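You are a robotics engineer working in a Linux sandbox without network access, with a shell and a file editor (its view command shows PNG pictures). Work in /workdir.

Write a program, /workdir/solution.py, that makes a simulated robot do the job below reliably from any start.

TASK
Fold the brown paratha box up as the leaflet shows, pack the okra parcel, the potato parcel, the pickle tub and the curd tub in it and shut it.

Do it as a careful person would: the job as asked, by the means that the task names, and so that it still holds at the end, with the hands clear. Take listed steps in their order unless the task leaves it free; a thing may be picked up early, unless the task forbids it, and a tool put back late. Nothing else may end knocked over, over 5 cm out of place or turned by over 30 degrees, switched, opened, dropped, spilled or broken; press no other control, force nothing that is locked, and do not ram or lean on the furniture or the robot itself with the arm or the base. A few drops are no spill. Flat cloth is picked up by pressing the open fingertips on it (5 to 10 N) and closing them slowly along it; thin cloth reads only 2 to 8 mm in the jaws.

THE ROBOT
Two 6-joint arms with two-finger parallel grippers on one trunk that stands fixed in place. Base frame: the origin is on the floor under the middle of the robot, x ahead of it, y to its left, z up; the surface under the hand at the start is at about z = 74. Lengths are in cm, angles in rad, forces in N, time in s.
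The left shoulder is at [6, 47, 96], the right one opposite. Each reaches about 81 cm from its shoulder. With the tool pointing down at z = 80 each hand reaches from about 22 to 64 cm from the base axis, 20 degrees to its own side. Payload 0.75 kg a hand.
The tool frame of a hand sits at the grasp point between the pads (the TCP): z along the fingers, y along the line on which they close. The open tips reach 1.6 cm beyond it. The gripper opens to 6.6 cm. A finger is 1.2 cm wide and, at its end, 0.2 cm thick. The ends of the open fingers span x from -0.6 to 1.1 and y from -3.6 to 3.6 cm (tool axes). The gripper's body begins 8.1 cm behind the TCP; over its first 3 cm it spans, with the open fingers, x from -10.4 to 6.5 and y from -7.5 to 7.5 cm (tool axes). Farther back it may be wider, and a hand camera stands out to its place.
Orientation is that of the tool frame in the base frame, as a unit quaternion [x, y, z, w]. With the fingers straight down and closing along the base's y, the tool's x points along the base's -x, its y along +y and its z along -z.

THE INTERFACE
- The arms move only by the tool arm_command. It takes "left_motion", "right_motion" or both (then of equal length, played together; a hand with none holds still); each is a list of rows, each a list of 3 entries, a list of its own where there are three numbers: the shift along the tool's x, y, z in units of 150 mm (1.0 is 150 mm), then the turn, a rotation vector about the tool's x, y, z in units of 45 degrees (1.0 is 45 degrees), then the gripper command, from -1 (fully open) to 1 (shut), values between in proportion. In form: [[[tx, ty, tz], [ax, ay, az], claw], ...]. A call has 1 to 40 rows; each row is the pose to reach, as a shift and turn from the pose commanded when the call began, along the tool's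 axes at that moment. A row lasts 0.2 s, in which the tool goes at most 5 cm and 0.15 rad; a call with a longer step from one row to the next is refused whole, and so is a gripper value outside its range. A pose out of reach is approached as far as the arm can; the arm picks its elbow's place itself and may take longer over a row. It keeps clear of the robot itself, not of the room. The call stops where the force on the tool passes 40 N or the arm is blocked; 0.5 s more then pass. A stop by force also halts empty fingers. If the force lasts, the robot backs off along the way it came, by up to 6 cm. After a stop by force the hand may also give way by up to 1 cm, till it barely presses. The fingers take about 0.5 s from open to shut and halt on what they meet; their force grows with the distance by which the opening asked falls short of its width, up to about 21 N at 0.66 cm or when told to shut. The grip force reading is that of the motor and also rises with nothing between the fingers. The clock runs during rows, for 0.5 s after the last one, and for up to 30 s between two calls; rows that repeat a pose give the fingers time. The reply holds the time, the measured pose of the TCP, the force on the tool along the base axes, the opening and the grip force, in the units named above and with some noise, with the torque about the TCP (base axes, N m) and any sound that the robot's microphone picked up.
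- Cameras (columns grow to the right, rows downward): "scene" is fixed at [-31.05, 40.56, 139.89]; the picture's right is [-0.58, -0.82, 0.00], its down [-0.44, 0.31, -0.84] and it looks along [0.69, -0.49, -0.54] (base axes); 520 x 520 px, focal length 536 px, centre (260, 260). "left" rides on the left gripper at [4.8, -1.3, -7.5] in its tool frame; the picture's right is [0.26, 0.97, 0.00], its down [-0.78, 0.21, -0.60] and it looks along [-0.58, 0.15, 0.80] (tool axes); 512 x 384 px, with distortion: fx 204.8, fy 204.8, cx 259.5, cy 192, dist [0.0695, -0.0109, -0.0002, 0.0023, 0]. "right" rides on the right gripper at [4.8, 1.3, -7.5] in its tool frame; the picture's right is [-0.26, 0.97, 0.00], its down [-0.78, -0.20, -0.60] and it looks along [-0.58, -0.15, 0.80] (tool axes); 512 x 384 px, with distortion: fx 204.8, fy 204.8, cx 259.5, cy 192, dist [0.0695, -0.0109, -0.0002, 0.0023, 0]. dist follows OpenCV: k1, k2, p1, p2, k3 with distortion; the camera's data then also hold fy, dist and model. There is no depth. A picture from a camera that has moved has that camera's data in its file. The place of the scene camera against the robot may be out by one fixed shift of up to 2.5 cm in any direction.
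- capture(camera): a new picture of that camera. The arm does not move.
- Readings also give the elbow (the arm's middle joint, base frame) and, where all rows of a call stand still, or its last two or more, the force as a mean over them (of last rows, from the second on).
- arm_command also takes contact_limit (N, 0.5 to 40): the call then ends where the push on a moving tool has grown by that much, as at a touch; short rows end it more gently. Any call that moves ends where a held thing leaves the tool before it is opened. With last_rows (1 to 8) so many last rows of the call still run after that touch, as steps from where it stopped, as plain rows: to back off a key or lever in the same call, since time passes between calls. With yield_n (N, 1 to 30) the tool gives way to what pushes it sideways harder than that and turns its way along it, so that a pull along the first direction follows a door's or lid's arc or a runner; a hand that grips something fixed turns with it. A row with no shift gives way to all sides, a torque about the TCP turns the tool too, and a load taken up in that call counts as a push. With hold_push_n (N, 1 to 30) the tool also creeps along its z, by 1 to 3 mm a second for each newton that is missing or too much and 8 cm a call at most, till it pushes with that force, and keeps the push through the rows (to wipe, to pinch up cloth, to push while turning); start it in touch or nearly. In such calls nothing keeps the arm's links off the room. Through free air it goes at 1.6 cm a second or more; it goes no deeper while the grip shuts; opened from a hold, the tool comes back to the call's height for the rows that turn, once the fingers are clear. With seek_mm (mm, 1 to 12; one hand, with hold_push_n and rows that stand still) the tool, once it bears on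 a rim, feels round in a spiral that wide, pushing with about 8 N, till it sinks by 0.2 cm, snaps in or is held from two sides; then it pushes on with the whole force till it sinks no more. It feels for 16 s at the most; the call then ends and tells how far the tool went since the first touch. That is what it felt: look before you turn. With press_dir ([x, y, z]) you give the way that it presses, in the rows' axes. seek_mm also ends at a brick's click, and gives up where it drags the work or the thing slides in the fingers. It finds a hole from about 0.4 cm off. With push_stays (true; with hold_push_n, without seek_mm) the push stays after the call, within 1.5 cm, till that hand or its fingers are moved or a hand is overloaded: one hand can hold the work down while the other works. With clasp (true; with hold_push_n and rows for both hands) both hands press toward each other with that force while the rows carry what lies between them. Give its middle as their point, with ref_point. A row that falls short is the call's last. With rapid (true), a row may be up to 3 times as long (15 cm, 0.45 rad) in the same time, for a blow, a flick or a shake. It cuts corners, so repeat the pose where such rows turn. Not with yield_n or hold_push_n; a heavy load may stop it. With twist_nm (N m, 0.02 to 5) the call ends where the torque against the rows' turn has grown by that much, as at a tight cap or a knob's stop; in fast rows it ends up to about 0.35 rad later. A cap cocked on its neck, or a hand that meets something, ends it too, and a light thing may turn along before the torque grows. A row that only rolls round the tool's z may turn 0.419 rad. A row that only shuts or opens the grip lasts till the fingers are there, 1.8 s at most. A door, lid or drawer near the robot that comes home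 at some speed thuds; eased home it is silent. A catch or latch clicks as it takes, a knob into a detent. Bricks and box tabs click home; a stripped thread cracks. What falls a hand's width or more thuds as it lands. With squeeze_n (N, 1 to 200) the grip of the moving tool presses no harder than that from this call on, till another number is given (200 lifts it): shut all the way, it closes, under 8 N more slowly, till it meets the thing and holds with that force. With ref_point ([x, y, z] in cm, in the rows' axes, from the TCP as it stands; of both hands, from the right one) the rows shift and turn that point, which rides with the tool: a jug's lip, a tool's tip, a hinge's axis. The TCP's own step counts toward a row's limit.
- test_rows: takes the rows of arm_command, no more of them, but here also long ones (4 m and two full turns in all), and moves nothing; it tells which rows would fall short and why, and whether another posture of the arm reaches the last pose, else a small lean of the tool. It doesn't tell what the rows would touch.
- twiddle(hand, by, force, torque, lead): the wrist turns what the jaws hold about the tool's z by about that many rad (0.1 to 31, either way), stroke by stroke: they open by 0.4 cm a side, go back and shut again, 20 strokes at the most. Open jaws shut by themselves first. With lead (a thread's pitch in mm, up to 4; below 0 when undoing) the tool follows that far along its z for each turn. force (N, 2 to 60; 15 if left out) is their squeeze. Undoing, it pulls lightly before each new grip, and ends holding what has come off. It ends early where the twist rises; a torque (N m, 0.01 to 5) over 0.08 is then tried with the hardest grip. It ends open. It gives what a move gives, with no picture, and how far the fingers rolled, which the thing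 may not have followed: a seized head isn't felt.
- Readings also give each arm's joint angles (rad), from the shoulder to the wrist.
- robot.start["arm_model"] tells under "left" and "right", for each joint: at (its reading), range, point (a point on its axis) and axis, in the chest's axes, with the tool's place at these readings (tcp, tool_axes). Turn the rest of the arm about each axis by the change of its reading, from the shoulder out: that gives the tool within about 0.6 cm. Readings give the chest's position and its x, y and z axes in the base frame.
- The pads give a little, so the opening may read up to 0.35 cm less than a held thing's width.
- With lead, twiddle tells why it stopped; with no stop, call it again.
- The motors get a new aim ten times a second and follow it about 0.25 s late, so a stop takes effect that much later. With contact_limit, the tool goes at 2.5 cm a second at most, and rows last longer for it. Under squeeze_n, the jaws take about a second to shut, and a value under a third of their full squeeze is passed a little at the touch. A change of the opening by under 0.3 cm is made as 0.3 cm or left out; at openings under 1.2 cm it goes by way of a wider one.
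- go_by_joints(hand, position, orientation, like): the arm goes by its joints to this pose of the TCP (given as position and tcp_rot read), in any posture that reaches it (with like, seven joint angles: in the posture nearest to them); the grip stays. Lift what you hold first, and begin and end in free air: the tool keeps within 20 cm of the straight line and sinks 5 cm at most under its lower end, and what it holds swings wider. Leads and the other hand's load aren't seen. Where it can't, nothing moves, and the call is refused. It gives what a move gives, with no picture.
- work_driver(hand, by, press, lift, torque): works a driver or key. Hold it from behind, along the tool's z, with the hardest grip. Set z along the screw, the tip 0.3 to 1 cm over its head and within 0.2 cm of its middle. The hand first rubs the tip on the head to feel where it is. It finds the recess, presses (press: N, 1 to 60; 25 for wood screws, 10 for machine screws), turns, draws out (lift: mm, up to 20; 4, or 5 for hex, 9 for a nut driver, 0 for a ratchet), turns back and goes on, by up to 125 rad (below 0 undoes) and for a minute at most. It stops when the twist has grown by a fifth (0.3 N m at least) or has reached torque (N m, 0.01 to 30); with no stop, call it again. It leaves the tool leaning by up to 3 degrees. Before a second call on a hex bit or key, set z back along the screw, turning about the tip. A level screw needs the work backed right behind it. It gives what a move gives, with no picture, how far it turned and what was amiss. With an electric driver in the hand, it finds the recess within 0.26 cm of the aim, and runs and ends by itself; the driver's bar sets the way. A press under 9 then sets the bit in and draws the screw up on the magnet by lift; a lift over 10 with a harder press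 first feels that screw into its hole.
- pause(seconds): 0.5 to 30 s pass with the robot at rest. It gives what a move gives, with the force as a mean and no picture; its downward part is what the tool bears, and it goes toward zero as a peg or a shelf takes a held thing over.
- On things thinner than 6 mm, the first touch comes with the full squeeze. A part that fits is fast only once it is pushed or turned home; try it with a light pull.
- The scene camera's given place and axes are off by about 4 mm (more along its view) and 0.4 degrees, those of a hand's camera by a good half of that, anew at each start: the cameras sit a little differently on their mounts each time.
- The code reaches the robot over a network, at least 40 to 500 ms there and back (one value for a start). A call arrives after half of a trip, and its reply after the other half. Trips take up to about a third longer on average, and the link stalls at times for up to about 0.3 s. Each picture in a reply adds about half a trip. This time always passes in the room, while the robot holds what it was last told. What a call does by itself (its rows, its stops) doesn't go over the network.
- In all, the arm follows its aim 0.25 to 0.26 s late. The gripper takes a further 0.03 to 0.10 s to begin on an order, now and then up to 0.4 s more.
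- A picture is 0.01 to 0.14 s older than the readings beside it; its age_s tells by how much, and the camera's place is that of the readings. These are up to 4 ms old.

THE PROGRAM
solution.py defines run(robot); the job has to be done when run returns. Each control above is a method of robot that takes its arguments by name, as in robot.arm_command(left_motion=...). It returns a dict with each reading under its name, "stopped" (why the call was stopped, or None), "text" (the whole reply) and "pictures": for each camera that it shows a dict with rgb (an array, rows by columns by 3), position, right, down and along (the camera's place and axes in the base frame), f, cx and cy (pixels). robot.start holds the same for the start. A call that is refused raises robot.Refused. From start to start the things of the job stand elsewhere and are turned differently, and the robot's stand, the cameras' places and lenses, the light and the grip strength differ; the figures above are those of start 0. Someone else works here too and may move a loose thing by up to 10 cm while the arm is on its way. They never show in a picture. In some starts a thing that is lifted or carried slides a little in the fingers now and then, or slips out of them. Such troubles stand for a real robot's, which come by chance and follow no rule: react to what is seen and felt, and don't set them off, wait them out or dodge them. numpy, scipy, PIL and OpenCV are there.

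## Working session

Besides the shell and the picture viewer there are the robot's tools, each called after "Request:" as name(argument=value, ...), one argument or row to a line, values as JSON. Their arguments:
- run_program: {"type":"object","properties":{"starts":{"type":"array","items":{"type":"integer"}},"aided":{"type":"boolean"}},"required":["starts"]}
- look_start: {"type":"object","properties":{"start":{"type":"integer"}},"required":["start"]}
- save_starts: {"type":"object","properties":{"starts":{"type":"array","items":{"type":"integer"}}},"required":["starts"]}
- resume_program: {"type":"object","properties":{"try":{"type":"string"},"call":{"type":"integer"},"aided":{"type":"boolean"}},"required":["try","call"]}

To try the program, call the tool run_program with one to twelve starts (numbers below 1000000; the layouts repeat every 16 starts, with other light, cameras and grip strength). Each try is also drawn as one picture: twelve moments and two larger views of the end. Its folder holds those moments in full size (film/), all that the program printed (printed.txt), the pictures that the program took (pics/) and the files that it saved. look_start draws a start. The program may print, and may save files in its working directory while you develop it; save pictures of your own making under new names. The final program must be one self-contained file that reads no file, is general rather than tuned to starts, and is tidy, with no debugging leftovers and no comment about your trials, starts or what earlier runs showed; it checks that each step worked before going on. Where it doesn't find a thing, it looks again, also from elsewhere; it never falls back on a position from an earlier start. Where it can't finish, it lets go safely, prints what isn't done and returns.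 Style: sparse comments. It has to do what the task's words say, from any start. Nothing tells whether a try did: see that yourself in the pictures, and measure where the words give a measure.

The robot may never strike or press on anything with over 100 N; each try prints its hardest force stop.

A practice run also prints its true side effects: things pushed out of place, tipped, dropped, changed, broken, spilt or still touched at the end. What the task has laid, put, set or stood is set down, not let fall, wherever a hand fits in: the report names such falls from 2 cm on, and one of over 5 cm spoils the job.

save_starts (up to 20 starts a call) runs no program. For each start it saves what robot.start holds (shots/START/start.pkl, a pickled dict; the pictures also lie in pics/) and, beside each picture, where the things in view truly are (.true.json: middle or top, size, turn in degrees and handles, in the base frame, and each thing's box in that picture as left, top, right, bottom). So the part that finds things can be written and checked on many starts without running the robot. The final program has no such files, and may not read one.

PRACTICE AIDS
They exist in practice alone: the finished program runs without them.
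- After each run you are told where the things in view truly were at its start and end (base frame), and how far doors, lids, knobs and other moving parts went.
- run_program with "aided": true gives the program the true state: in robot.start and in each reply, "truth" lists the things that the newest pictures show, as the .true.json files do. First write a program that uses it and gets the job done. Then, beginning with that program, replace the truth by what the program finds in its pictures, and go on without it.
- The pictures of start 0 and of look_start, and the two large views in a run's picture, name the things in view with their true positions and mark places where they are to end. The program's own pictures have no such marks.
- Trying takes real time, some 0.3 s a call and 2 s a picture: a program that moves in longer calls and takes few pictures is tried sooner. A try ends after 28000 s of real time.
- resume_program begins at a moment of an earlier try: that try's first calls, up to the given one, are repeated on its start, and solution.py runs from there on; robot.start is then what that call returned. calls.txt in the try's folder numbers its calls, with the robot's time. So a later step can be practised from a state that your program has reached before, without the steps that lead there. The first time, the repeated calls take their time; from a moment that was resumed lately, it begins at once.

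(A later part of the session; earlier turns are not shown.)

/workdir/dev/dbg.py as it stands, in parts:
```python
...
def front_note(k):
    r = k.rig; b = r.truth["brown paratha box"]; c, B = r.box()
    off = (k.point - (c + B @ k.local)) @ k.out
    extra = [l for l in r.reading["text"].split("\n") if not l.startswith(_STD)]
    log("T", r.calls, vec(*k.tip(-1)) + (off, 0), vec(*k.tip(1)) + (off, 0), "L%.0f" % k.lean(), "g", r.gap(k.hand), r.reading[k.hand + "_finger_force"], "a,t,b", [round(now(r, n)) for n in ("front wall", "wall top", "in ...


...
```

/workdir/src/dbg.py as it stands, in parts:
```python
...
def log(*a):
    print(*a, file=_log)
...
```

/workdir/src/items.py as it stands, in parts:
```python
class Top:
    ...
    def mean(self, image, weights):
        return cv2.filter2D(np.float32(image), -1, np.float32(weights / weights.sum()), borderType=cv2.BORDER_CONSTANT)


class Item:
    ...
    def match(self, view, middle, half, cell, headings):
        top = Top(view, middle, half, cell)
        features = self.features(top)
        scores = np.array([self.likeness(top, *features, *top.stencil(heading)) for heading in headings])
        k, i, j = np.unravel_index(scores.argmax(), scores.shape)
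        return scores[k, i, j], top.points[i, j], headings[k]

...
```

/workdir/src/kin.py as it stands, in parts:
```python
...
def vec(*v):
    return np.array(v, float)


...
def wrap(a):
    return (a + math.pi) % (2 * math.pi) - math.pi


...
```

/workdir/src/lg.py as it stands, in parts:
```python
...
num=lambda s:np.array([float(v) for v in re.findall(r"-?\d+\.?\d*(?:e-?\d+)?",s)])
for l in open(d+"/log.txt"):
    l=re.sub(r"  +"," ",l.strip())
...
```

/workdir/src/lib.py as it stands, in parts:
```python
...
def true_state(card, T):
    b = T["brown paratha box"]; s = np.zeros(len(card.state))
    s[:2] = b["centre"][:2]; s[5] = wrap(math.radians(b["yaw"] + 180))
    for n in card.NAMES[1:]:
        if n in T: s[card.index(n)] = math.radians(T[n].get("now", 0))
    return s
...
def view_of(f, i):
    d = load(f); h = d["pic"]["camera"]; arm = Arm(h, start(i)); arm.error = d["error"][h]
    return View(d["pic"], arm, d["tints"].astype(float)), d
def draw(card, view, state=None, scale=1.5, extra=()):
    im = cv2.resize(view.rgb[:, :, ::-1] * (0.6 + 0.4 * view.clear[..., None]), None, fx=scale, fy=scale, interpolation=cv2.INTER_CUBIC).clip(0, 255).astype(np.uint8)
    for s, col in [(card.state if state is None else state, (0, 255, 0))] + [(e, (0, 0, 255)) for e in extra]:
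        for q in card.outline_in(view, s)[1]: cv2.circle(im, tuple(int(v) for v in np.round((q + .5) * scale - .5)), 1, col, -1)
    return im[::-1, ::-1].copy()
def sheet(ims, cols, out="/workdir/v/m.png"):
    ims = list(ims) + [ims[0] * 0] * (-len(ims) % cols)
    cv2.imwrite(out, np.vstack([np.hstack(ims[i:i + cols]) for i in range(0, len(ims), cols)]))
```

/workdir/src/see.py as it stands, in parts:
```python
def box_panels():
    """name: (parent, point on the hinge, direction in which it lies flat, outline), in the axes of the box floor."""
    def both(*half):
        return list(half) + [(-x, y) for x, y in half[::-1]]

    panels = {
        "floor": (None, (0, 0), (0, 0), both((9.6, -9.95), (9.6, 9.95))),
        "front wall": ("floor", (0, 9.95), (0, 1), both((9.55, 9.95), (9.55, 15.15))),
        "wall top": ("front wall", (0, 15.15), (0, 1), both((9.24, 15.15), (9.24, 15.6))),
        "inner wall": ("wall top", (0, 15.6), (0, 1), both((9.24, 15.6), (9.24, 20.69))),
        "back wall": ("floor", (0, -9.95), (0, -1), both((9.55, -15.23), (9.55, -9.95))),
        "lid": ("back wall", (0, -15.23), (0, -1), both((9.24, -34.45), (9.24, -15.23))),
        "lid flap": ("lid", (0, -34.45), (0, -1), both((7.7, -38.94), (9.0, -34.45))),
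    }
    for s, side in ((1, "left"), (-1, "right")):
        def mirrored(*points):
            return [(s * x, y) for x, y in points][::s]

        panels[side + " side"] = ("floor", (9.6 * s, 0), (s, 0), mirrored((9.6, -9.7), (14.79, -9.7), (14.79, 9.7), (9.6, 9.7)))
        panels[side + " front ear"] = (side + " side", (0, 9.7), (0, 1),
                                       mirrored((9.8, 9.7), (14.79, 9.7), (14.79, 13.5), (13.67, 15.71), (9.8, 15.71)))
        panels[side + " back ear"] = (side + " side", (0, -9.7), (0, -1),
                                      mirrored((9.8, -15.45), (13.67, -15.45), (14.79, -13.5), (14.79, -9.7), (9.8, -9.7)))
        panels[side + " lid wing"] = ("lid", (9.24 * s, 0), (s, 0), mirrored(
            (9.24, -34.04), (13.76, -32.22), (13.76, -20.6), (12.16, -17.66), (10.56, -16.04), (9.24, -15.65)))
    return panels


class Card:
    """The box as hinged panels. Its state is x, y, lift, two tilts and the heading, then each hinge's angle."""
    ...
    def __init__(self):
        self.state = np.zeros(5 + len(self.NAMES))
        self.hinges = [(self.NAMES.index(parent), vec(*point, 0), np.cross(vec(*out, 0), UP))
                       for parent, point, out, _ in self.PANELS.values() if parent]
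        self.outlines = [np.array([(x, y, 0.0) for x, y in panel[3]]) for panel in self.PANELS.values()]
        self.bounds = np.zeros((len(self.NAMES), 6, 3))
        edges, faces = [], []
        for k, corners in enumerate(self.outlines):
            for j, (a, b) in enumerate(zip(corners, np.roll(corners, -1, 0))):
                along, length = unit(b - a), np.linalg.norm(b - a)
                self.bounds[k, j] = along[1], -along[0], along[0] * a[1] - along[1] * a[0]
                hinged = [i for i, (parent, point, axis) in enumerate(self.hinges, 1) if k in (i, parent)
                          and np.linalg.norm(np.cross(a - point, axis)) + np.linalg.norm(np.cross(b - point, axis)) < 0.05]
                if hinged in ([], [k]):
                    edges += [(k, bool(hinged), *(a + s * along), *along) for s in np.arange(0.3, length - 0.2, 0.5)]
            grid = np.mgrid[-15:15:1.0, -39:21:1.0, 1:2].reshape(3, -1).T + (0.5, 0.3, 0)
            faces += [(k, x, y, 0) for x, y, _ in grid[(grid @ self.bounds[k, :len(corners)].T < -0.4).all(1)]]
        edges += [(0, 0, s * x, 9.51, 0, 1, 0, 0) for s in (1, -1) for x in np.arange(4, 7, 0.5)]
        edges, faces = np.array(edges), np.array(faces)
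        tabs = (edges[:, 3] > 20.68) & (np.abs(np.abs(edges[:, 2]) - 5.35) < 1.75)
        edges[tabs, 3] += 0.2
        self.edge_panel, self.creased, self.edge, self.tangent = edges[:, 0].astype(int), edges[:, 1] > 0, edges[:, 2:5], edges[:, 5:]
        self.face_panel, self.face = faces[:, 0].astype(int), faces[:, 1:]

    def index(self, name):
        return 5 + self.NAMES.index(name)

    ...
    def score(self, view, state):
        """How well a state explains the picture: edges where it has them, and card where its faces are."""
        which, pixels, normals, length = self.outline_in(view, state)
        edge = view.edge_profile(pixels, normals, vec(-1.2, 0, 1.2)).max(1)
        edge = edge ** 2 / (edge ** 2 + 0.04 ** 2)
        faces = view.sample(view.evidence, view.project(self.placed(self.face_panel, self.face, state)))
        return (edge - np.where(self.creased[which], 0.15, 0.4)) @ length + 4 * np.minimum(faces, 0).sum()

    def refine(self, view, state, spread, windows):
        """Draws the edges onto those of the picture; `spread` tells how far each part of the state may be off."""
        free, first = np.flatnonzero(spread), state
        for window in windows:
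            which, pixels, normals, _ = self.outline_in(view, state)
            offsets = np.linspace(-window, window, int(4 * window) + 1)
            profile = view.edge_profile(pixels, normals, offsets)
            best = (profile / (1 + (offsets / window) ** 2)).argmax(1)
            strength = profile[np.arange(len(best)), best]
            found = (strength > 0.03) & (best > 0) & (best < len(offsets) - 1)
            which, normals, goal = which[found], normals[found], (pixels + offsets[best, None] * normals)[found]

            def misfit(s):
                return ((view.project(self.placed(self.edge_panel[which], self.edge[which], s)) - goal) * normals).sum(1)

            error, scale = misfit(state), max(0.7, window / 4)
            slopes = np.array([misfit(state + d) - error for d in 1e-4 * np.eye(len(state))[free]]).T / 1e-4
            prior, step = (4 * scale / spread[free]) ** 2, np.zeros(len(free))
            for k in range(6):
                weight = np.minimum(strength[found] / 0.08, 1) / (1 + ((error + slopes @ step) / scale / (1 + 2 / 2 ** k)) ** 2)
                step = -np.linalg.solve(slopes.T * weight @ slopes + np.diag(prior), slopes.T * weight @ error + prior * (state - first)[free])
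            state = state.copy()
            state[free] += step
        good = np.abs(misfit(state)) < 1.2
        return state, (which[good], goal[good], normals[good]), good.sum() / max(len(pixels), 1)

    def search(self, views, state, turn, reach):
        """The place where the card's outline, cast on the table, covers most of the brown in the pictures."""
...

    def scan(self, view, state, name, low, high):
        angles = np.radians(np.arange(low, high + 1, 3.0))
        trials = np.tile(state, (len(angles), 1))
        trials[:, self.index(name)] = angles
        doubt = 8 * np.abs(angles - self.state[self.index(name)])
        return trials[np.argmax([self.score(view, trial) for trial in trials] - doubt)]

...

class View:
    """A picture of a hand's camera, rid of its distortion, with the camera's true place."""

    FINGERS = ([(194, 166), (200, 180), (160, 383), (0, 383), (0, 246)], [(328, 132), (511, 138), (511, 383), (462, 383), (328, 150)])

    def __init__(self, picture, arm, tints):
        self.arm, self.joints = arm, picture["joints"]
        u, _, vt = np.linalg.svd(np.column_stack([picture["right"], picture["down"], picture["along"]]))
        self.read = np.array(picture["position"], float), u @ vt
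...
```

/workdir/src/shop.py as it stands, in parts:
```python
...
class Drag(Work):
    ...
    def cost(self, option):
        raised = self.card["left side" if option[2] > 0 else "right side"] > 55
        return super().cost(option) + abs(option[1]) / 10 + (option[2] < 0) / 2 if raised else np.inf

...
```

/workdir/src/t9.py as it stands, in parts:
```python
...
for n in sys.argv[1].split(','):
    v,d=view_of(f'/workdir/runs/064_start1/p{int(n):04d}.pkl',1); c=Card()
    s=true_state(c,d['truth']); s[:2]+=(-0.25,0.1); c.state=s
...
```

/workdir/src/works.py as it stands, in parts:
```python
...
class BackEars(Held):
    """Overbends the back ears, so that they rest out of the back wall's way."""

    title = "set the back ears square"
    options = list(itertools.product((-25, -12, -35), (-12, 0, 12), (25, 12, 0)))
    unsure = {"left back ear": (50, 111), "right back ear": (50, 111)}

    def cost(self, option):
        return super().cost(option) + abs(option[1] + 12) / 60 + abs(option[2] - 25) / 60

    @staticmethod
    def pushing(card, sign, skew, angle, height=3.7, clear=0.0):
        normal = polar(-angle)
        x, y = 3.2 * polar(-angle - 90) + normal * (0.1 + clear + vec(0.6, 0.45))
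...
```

```bash
cd /workdir/src; python3 - <<'EOF'
s=open('see.py').read()
old=s[s.index("    def refine(self, view, state, spread, windows):"):s.index("        for window in windows:")]
s=s.replace(old,'''    def refine(self, view, state, spread, windows, first=None):
        """Draws the edges onto those of the picture; `spread` tells how far each part of the state may be off `first`."""
        free, first = np.flatnonzero(spread), state if first is None else first
''')
old=s[s.index("    def scan(self, view, state, name, low, high):"):s.index("class View:")]
s=s.replace(old,'''    def doubt(self, state):
        """What it costs a state, in the units of the score, to differ from what was expected."""
        return 50 * np.minimum(np.abs(state - self.state)[6:], 0.4).sum() + 4 * min(np.linalg.norm((state - self.state)[:2]), 4)

    def scan(self, view, state, name, low, high):
        trials = np.tile(state, (len(range(low, high + 1, 4)) + 1, 1))
        trials[1:, self.index(name)] = np.radians(range(low, high + 1, 4))
        return max(trials, key=lambda trial: self.score(view, trial) - self.doubt(trial))

    def track(self, view, unsure):
        """Updates the state from a picture; `unsure` gives the range of each hinge that has been worked on.
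        Returns the share of the edges in view that were found."""
        spread = np.r_[3, 3, 0, 0, 0, 0.2, np.full(len(self.hinges), 0.03)]
        spread[[self.index(name) for name in self.locked]] = 0
        spread[[self.index(name) for name in unsure]] = 0.12
        results = []
        for windows in ((7, 5), (20, 14, 9, 5), None):
            if not windows and max(results)[1] > 0.93:
                break
            state = self.state if windows else self.search([view], self.state, 30, 13)
            state = self.refine(view, state, spread * (np.arange(len(spread)) < 6), windows or (14, 9, 5))[0]
            if any(np.abs(state - result[3]).max() < 0.1 for result in results):
                continue
            start = state
            for _ in range(2 if unsure else 1):
                for name, (low, high) in unsure.items():
                    state = self.scan(view, state, name, low, high)
                first = np.where(np.abs(state - self.state) < 0.2, self.state, state)
                state, _, share = self.refine(view, state, spread, (7, 4, 3, 2), first)
            results.append((self.score(view, state) - self.doubt(state), share, state, start))
        _, share, self.state, _ = max(results, key=lambda result: result[0])
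        return share


''')
s=s.replace("        self.state = np.zeros(5 + len(self.NAMES))\n","        self.state, self.locked = np.zeros(5 + len(self.NAMES)), []\n")
open('see.py','w').write(s)
EOF
cat > t10.py <<'EOF'
from lib import *
cv2.setNumThreads(1)
rng=np.random.default_rng(int(os.environ.get('SEED',0)))
run='/workdir/runs/064_start1'; last=None; cases=[]
ears={196:'right front ear',215:'left back ear',232:'left front ear',249:'right back ear'}
for l in open(run+'/log.txt'):
    if l.startswith('TAKE'): last=re.match(r'TAKE \d+ (.*) rest',l)[1]
    if l.startswith('SEE') and 'calib' not in l:
        n=int(l.split()[1]); u={}
        if last: u[last]=(0,111)
        if last=='front wall': u={last:(0,65)}
        if last and 'side' in last and n in (101,180): u.update({last[:-4]+e+' ear':(-30,5) for e in ('front','back')})
        if n in ears: u[ears[n]]=(0,111)
        if n in (428,481): u={'front wall':(15,65),'wall top':(0,40)}
        if n==889: u={'left back ear':(50,111),'right back ear':(50,111)}
        if n==915: u={"back wall": (0, 60), "lid": (-30, 30), "lid flap": (40, 100)}
        cases.append((n,u)); last=None
E=[];A=[];cpu=0
for n,u in cases:
    if len(sys.argv)>1 and str(n) not in sys.argv[1].split(','): continue
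    v,d=view_of(f'{run}/p{n:04d}.pkl',1); c=Card(); s=true_state(c,d['truth'])
    c.state=s.copy(); c.state[:6]=d['state'][:6]; c.state[6:]+=rng.normal(0,0.03,len(s)-6)*(abs(s[6:])>0.05)
    if n>=555:
        c.locked=['front wall','wall top','inner wall','left side','right side','left front ear','right front ear']
        for k in c.locked: c[k]=90
    for k in u:
        t=math.degrees(s[c.index(k)]); c[k]=0 if t<-5 else 20 if (t<2 and 'wing' in k) else t+rng.normal(0,6)
    prior=c.state.copy()
    t0=time.process_time(); share=c.track(v,u); cpu+=time.process_time()-t0
    e=c.state-s; e[:2]-=(-0.25,0.1); E.append((*e[:2],math.degrees(wrap(e[5]))))
    a=[math.degrees(e[c.index(k)]) for k in u]; A+=a
    if np.abs(E[-1][:2]).max()>0.35 or abs(E[-1][2])>1.2 or share<0.9 or (a and np.abs(a).max()>5):
        print(n,'%.2f'%share,vec(*E[-1]),'jump %.1f'%np.linalg.norm((prior-s)[:2]),' '.join('%s=%.0f>%.0f/%.0f'%(k,math.degrees(prior[c.index(k)]),c[k],math.degrees(s[c.index(k)])) for k in u))
print('rms',np.sqrt(np.mean(np.square(E),0)),'angles',np.sqrt(np.mean(np.square(A))),'cpu',cpu/len(E))
EOF
sed -i 's/if not windows and max(results)\[1\] > 0.93/if not windows and max(result[:2] for result in results)[1] > 0.93/' see.py
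OMP_NUM_THREADS=1 python3 t10.py
```

```text
80 0.89 [ 0.22 -0.12  0.46] jump 1.8 left side=40>39/35
101 0.95 [1.16 0.01 0.32] jump 0.8 left side=74>92/81 left front ear=-7>-2/-3 left back ear=-5>-5/-3
135 0.95 [-0.2  -0.11  0.12] jump 0.6 right side=30>27/20
180 0.96 [-0.09 -0.   -0.05] jump 0.4 right side=95>89/88 right front ear=0>1/-20 right back ear=0>0/-21
379 0.99 [0.04 0.63 0.92] jump 0.7 front wall=63>54/50
428 1.00 [0.25 0.03 0.04] jump 0.5 front wall=60>60/50 wall top=-1>-1/2
576 0.94 [ 0.06 -0.36 -0.87] jump 1.7 left lid wing=20>20/0
597 0.93 [ 0.03 -0.38 -0.35] jump 0.4 left lid wing=20>20/0
637 1.00 [-0.01 -0.41 -0.36] jump 0.5 left lid wing=74>79/80
656 0.99 [-0.07 -0.36  0.35] jump 0.6 left lid wing=99>92/98
676 1.00 [-0.23  0.14 -0.07] jump 0.5 lid flap=27>27/19
678 0.92 [ 0.02 -0.47  1.45] jump 0.8 
713 1.00 [-0.18 -0.16  0.34] jump 1.5 lid flap=44>43/36
733 0.87 [-0.46 -2.12 -0.02] jump 1.5 lid flap=66>91/62
779 1.00 [-0.22  0.06 -0.17] jump 0.4 right lid wing=93>84/90
rms [0.2  0.32 0.38] angles 8.440201734095366 cpu 0.10001364311940296
```

```bash
cd /workdir/src; cat > t9.py <<'EOF'
from lib import *
ims=[]
for n in sys.argv[1].split(','):
    v,d=view_of(f'/workdir/runs/064_start1/p{int(n):04d}.pkl',1); c=Card()
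    s=true_state(c,d['truth']); s[:2]+=(-0.25,0.1); c.state=s
    s2,_,sh=c.refine(v,s,np.r_[3,3,0,0,0,.2,np.zeros(len(c.hinges))],(4,3,2))
    print(n,(s2-s)[[0,1,5]]*(1,1,57), d['truth']['brown paratha box']['tilt'],'share %.2f score %.0f'%(sh,c.score(v,s2)))
    im=draw(c,v,s2,scale=1.25)
    ims.append(im)
sheet(ims,2)
EOF
python3 t9.py 101,733,779,180
```

```text
101 [ 0.11 -0.05  0.38] 0 share 0.92 score 286
733 [ 0.01  0.03 -0.2 ] 0 share 1.00 score 212
779 [-0.16  0.04 -0.27] 0 share 0.96 score 971
180 [-0.01  0.05 -0.1 ] 0 share 1.00 score 432
```

View /workdir/v/m.png

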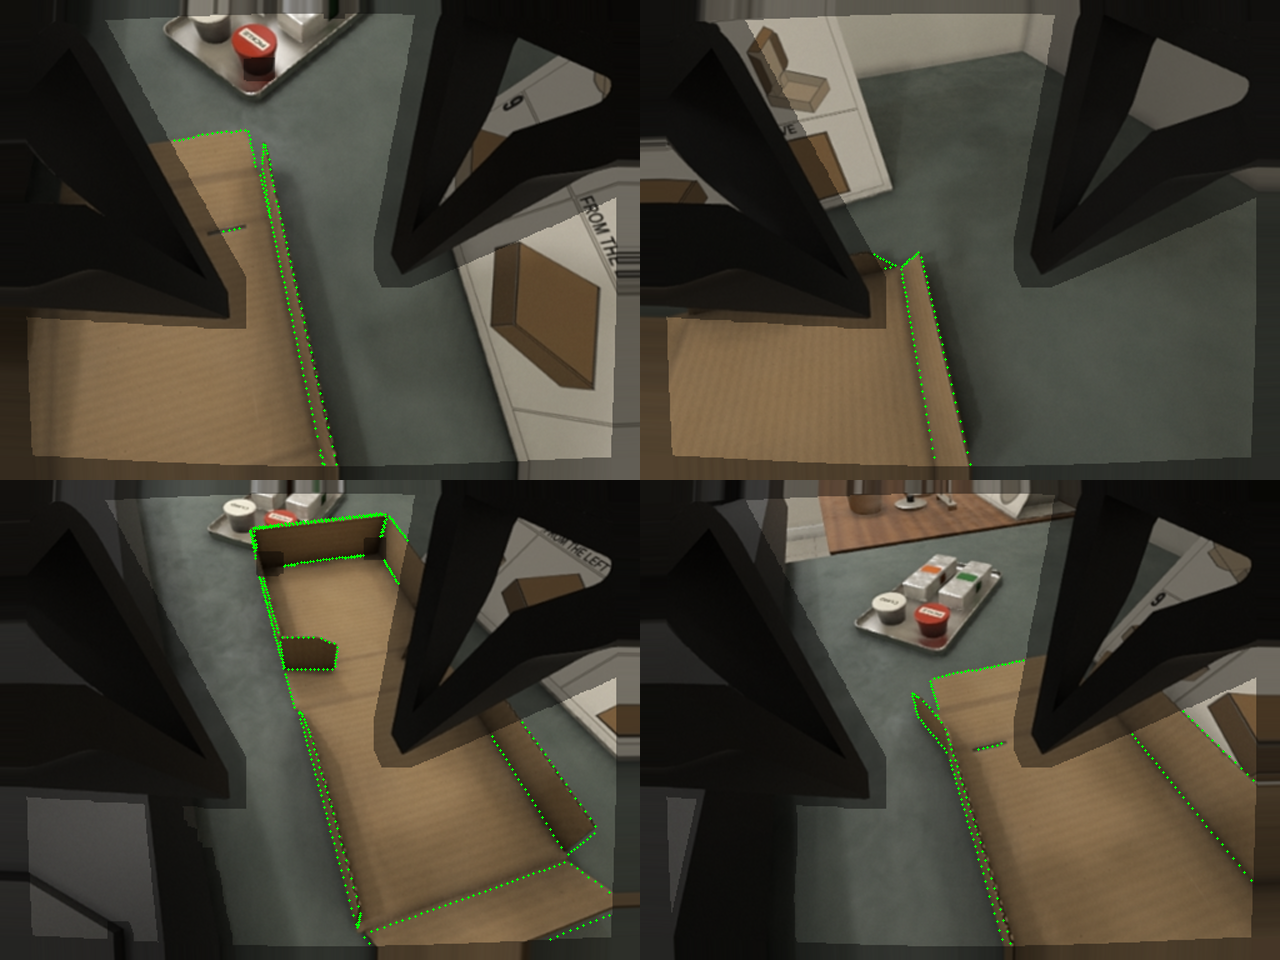

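```bash
cd /workdir/src; f(){ python3 lg.py 64 1 $1 $2 $3 | cut -c1-118; }; f 394 421 fw,iw,wt | grep -v PLAN; echo; f 514 555 fw,iw,wt | grep -v PLAN
```

```text
394 r5 1.6,-7.8,2.6 e0.1,-0.1,0.1 F-0,-0,1 g2.94/0  | 33.0,-19.7 3 fw=46
395 r1 1.5,-7.8,2.5 e0.0,-0.1,-0.0 F-4,-2,1 g2.94/0  | 33.0,-19.7 3 fw=46
396 r2 1.4,-7.9,1.5 e-0.1,-0.2,-0.2 F-4,-3,7 g2.94/0  | 33.0,-19.7 3 fw=46
397 r2 1.4,-7.9,1.5 e-0.0,-0.1,-0.2 F-3,-4,24 g2.94/0  | 33.1,-19.6 3 fw=46
398 l10 -5.6,22.7,20.8 e-0.4,-0.2,-0.2 F-2,3,0 g6.59/0  | 33.1,-19.6 3 fw=46 iw=67
SEE 399 l share 0.93 [ 32.95 -19.23] 3 err [-0.15 0.37] 0.4 fw=44/46 wt=30/1 iw=42/67 lfe=69/78 rfe=82/76
400 l7 -1.9,16.4,14.3 e-0.3,-0.3,-0.1 F-1,4,1 g6.59/0  | 33.1,-19.6 3 fw=46 iw=67 wt=1
401 l1 -2.0,16.4,11.3 e-0.4,-0.2,-0.3 F0,-2,1 g6.59/0  | 33.1,-19.6 3 fw=46 iw=67 wt=1
402 l4 -1.9,12.4,5.7 e-0.4,-0.3,-0.2 F-0,4,2 g6.59/0  | 33.1,-19.6 3 fw=46 iw=67 wt=1
403 l1 -1.5,12.8,5.4 e0.0,0.1,-0.5 F1,-4,-3 g6.59/0  | 33.1,-19.6 3 fw=46 iw=67 wt=1
404 l1 -1.4,12.9,5.5 e0.1,0.3,-0.4 F2,-6,-3 g6.59/0  | 33.1,-19.6 3 fw=46 iw=67 wt=1
405 l1 -1.6,12.7,5.8 e-0.0,0.1,-0.1 F0,-1,-3 g6.59/0  | 33.1,-19.6 3 fw=46 iw=67 wt=1
406 l8 -1.4,10.3,8.5 e0.2,0.0,0.7 F-2,7,2 g6.59/0  | 33.1,-19.6 3 fw=71 iw=67 wt=1
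407 l2 -1.3,9.5,8.7 e0.2,-0.0,0.7 F-0,6,1 g6.59/0  | 33.1,-19.6 3 fw=79 iw=67 wt=1
408 l1 -1.4,9.3,8.7 e0.2,0.0,0.7 F-2,7,1 g6.59/0  | 33.1,-19.6 3 fw=81 iw=67 wt=1
409 l1 -1.3,9.1,8.7 e0.2,0.0,0.7 F-1,6,2 g6.59/0  | 33.1,-19.6 3 fw=83 iw=67 wt=1
410 l1 -1.3,9.1,8.8 e0.2,0.0,0.7 F-1,6,2 g6.59/0  | 33.1,-19.6 3 fw=84 iw=67 wt=1
411 l4 -1.4,9.5,8.6 e0.2,-0.3,1.1 F1,-5,2 g4.48/0  | 33.1,-19.6 3 fw=83 iw=74
412 l1 -1.4,9.7,8.5 e0.2,-0.2,1.4 F-1,7,9 g4.48/0  | 33.1,-19.6 3 fw=80 iw=80 wt=1
413 l1 -1.4,9.5,8.5 e0.2,-0.4,1.7 F-1,7,9 g4.45/0  | 33.1,-19.6 3 fw=82 iw=80 wt=1
414 l1 -1.4,9.4,8.4 e0.1,-0.6,1.9 F-2,6,12 g4.45/0  | 33.1,-19.6 3 fw=83 iw=81 wt=1
415 l1 -1.4,9.3,8.4 e0.1,-0.7,2.2 F-3,6,13 g4.42/0  | 33.1,-19.6 3 fw=83 iw=81 wt=1
416 l1 -1.4,9.3,8.4 e0.1,-0.8,2.5 F-2,5,15 g4.42/0  | 33.1,-19.6 3 fw=83 iw=81 wt=1
417 l2 -1.4,9.0,8.4 e0.1,-1.1,3.1 F-2,6,18 g4.42/0  | 33.1,-19.6 3 fw=85 iw=81 wt=1
418 l2 -1.4,9.0,8.2 e0.1,-1.3,3.6 F-1,4,19 g4.0/0  | 33.1,-19.6 3 fw=86 iw=82 wt=1
419 l3 -1.4,9.0,8.1 e0.1,-1.6,4.2 F-2,7,23 g3.55/0  | 33.1,-19.6 3 fw=88 iw=82 wt=1
420 l3 -1.4,9.2,7.8 e0.1,-1.7,4.4 F-2,7,24 g2.72/0  | 33.1,-19.6 3 fw=86 iw=85 wt=1
421 l3 -1.4,9.6,7.6 e0.1,-1.7,4.4 F-3,8,25 g1.76/0  | 33.1,-19.6 3 fw=85 iw=88 wt=2
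BALK 421 [' File "solution.py", line 949, in carry_out', ' work.do(*option)', ' ~~~~~~~^^^^^^^^^', ' File "solution.py

514 l6 -1.3,15.9,16.3 e0.4,0.1,3.8 F2,-0,1 g6.5/0  | 37.9,-18.6 -26 fw=55 iw=78 wt=28
515 l4 -0.7,11.7,10.8 e0.9,-0.1,4.1 F-5,3,2 g6.5/0  | 37.9,-18.6 -26 fw=55 iw=78 wt=28
516 l1 -1.1,11.7,8.7 e0.5,-0.0,2.0 F1,1,1 g6.5/0  | 37.9,-18.6 -26 fw=55 iw=78 wt=28
517 l1 -1.9,11.8,6.8 e-0.3,-0.0,0.0 F1,-1,3 g6.5/0  | 37.9,-18.6 -26 fw=55 iw=78 wt=28
518 l1 -1.7,11.8,6.6 e-0.1,0.0,-0.2 F-6,3,2 g6.5/0  | 37.9,-18.6 -26 fw=55 iw=78 wt=28
519 l5 -1.6,10.4,7.5 e0.0,0.2,-0.2 F-7,4,1 g6.53/0  | 37.9,-18.6 -26 fw=66 iw=74 wt=27
520 l3 -1.4,9.7,7.7 e0.1,0.5,-0.2 F-8,5,2 g6.53/1  | 37.9,-18.6 -26 fw=74 iw=72 wt=27
521 l1 -1.3,9.2,7.8 e0.2,0.4,-0.2 F-8,4,1 g6.53/1  | 37.9,-18.6 -26 fw=80 iw=71 wt=26
522 l1 -1.3,9.1,7.8 e0.2,0.5,-0.2 F-8,4,-0 g6.53/1  | 37.9,-18.6 -26 fw=82 iw=70 wt=26
523 l1 -1.3,8.9,7.8 e0.2,0.5,-0.2 F-7,5,2 g6.53/1  | 37.9,-18.6 -26 fw=84 iw=70 wt=26
524 l4 -1.3,9.9,6.8 e0.3,0.6,-0.7 F5,-2,-0 g4.42/1  | 37.9,-18.6 -26 fw=82 iw=70 wt=26
525 l1 -1.4,9.8,6.2 e0.1,0.9,-0.9 F-6,5,2 g4.45/1  | 37.9,-18.6 -26 fw=79 iw=70 wt=26
526 l1 -1.4,9.6,6.0 e0.2,0.8,-0.8 F-6,4,2 g4.45/1  | 37.9,-18.6 -26 fw=82 iw=70 wt=26
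527 l1 -1.3,9.4,5.8 e0.2,0.7,-0.7 F-6,6,3 g4.45/1  | 37.9,-18.6 -26 fw=85 iw=72 wt=26
528 l1 -1.3,9.3,5.7 e0.2,0.6,-0.5 F-5,5,4 g4.45/1  | 37.9,-18.6 -26 fw=86 iw=73 wt=26
529 l1 -1.4,9.2,5.5 e0.2,0.5,-0.3 F-6,4,4 g4.45/1  | 37.9,-18.6 -26 fw=87 iw=75 wt=26
530 l2 -1.7,9.1,4.4 e-0.1,0.4,-0.8 F-6,5,2 g4.35/0  | 37.9,-18.6 -26 fw=86 iw=89 wt=30
531 l2 -1.7,9.0,4.0 e-0.1,0.3,-0.7 F-6,5,3 g4.06/0  | 37.9,-18.6 -26 fw=88 iw=96 wt=32
532 l3 -1.7,9.2,3.3 e-0.1,0.3,-0.6 F-7,5,3 g3.39/0  | 37.9,-18.6 -26 fw=89 iw=106 wt=35
533 l3 -1.7,9.3,3.0 e-0.1,0.2,-0.5 F-8,5,4 g2.69/1  | 37.9,-18.6 -26 fw=90 iw=114 wt=38
534 l3 -1.6,9.5,2.7 e-0.1,0.2,-0.5 F-5,4,0 g1.79/2 STOP3:held | 37.9,-18.6 -26 fw=90 iw=118 wt=46
535 l1 -1.6,9.4,2.6 e0.1,0.2,-0.6 F3,-2,2 g1.79/1  | 38.0,-18.6 -26 fw=90 iw=119 wt=46
536 l3 -1.7,9.8,2.5 e-0.1,0.1,-0.6 F-6,5,2 g0.83/2  | 38.0,-18.6 -26 fw=90 iw=126 wt=51
537 l1 -1.6,9.7,2.5 e-0.2,-0.0,-0.6 F-6,5,2 g0.61/5  | 38.0,-18.5 -25 fw=90 iw=125 wt=54
538 l3 -1.7,9.7,2.6 e-0.1,-0.2,-0.2 F-10,7,1 g0.61/4  | 38.0,-18.5 -26 fw=90 iw=125 wt=55
539 r3 1.9,-7.0,12.4 e0.4,0.9,1.6 F0,-0,-3 g3.04/0  | 38.1,-18.5 -26 fw=90 iw=125 wt=55
540 r8 7.8,10.1,10.0 e0.4,0.8,2.3 F-5,-8,0 g0.0/25  | 38.1,-18.5 -26 fw=90 iw=125 wt=55
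541 r1 7.7,9.7,8.2 e0.3,0.3,0.5 F0,-0,1 g0.0/26  | 38.1,-18.5 -26 fw=90 iw=125 wt=55
542 r1 7.3,9.0,7.6 e-0.1,-0.4,-0.2 F-6,-8,2 g0.0/25  | 38.1,-18.5 -26 fw=90 iw=125 wt=55
543 r1 7.4,9.4,7.3 e0.0,0.0,-0.4 F2,4,-2 g0.0/26  | 38.1,-18.5 -26 fw=90 iw=125 wt=55
544 r2 7.5,9.6,6.7 e0.0,0.2,-0.1 F-5,-8,5 g0.0/25  | 38.1,-18.5 -26 1 fw=90 iw=125 wt=55
545 r2 7.4,9.6,6.7 e-0.0,0.2,-0.1 F-3,-7,15 g0.0/26  | 38.1,-18.5 -26 1 fw=90 iw=124 wt=55
546 r2 7.4,9.6,6.6 e-0.0,0.2,-0.2 F1,-0,23 g0.0/25  | 38.1,-18.5 -26 1 fw=90 iw=119 wt=61
547 r2 7.4,9.4,6.4 e-0.0,0.1,-0.4 F4,4,32 g0.0/25 heard: click, click  | 38.1,-18.4 -26 fw=90 iw=92 wt=89
548 r2 7.4,9.7,10.6 e0.0,0.3,0.2 F0,-2,-1 g0.0/25  | 38.1,-18.5 -26 fw=90 iw=92 wt=89
549 l3 -1.6,9.7,2.9 e0.2,-0.1,0.1 F-2,1,0 g3.01/0  | 38.1,-18.5 -26 fw=90 iw=92 wt=87
550 l3 -1.5,10.5,9.9 e0.2,0.4,-0.8 F9,-7,-1 g3.01/0  | 38.1,-18.5 -26 fw=90 iw=92 wt=87
551 l1 -1.5,10.6,11.0 e0.2,0.5,-0.9 F2,-1,-3 g3.01/0  | 38.1,-18.5 -26 fw=90 iw=92 wt=87
552 l15 -32.1,47.6,27.7 e-0.1,0.4,-0.3 F3,1,1 g6.5/0  | 38.1,-18.5 -26 fw=90 iw=92 wt=87
553 r1 7.5,9.8,11.7 e0.1,0.4,0.7 F-1,-3,-1 g0.0/25  | 38.1,-18.5 -26 fw=90 iw=92 wt=87
554 r8 1.0,-8.3,16.1 e-0.4,-0.6,-0.5 F3,4,-2 g6.46/0  | 38.1,-18.5 -26 fw=90 iw=92 wt=87
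SEE 555 r share 0.98 [ 37.86 -18.35] -26 err [-0.24 0.15] 0.1 fw=89/90 wt=90/87 iw=91/92 lfe=72/90 rfe=82/90
```

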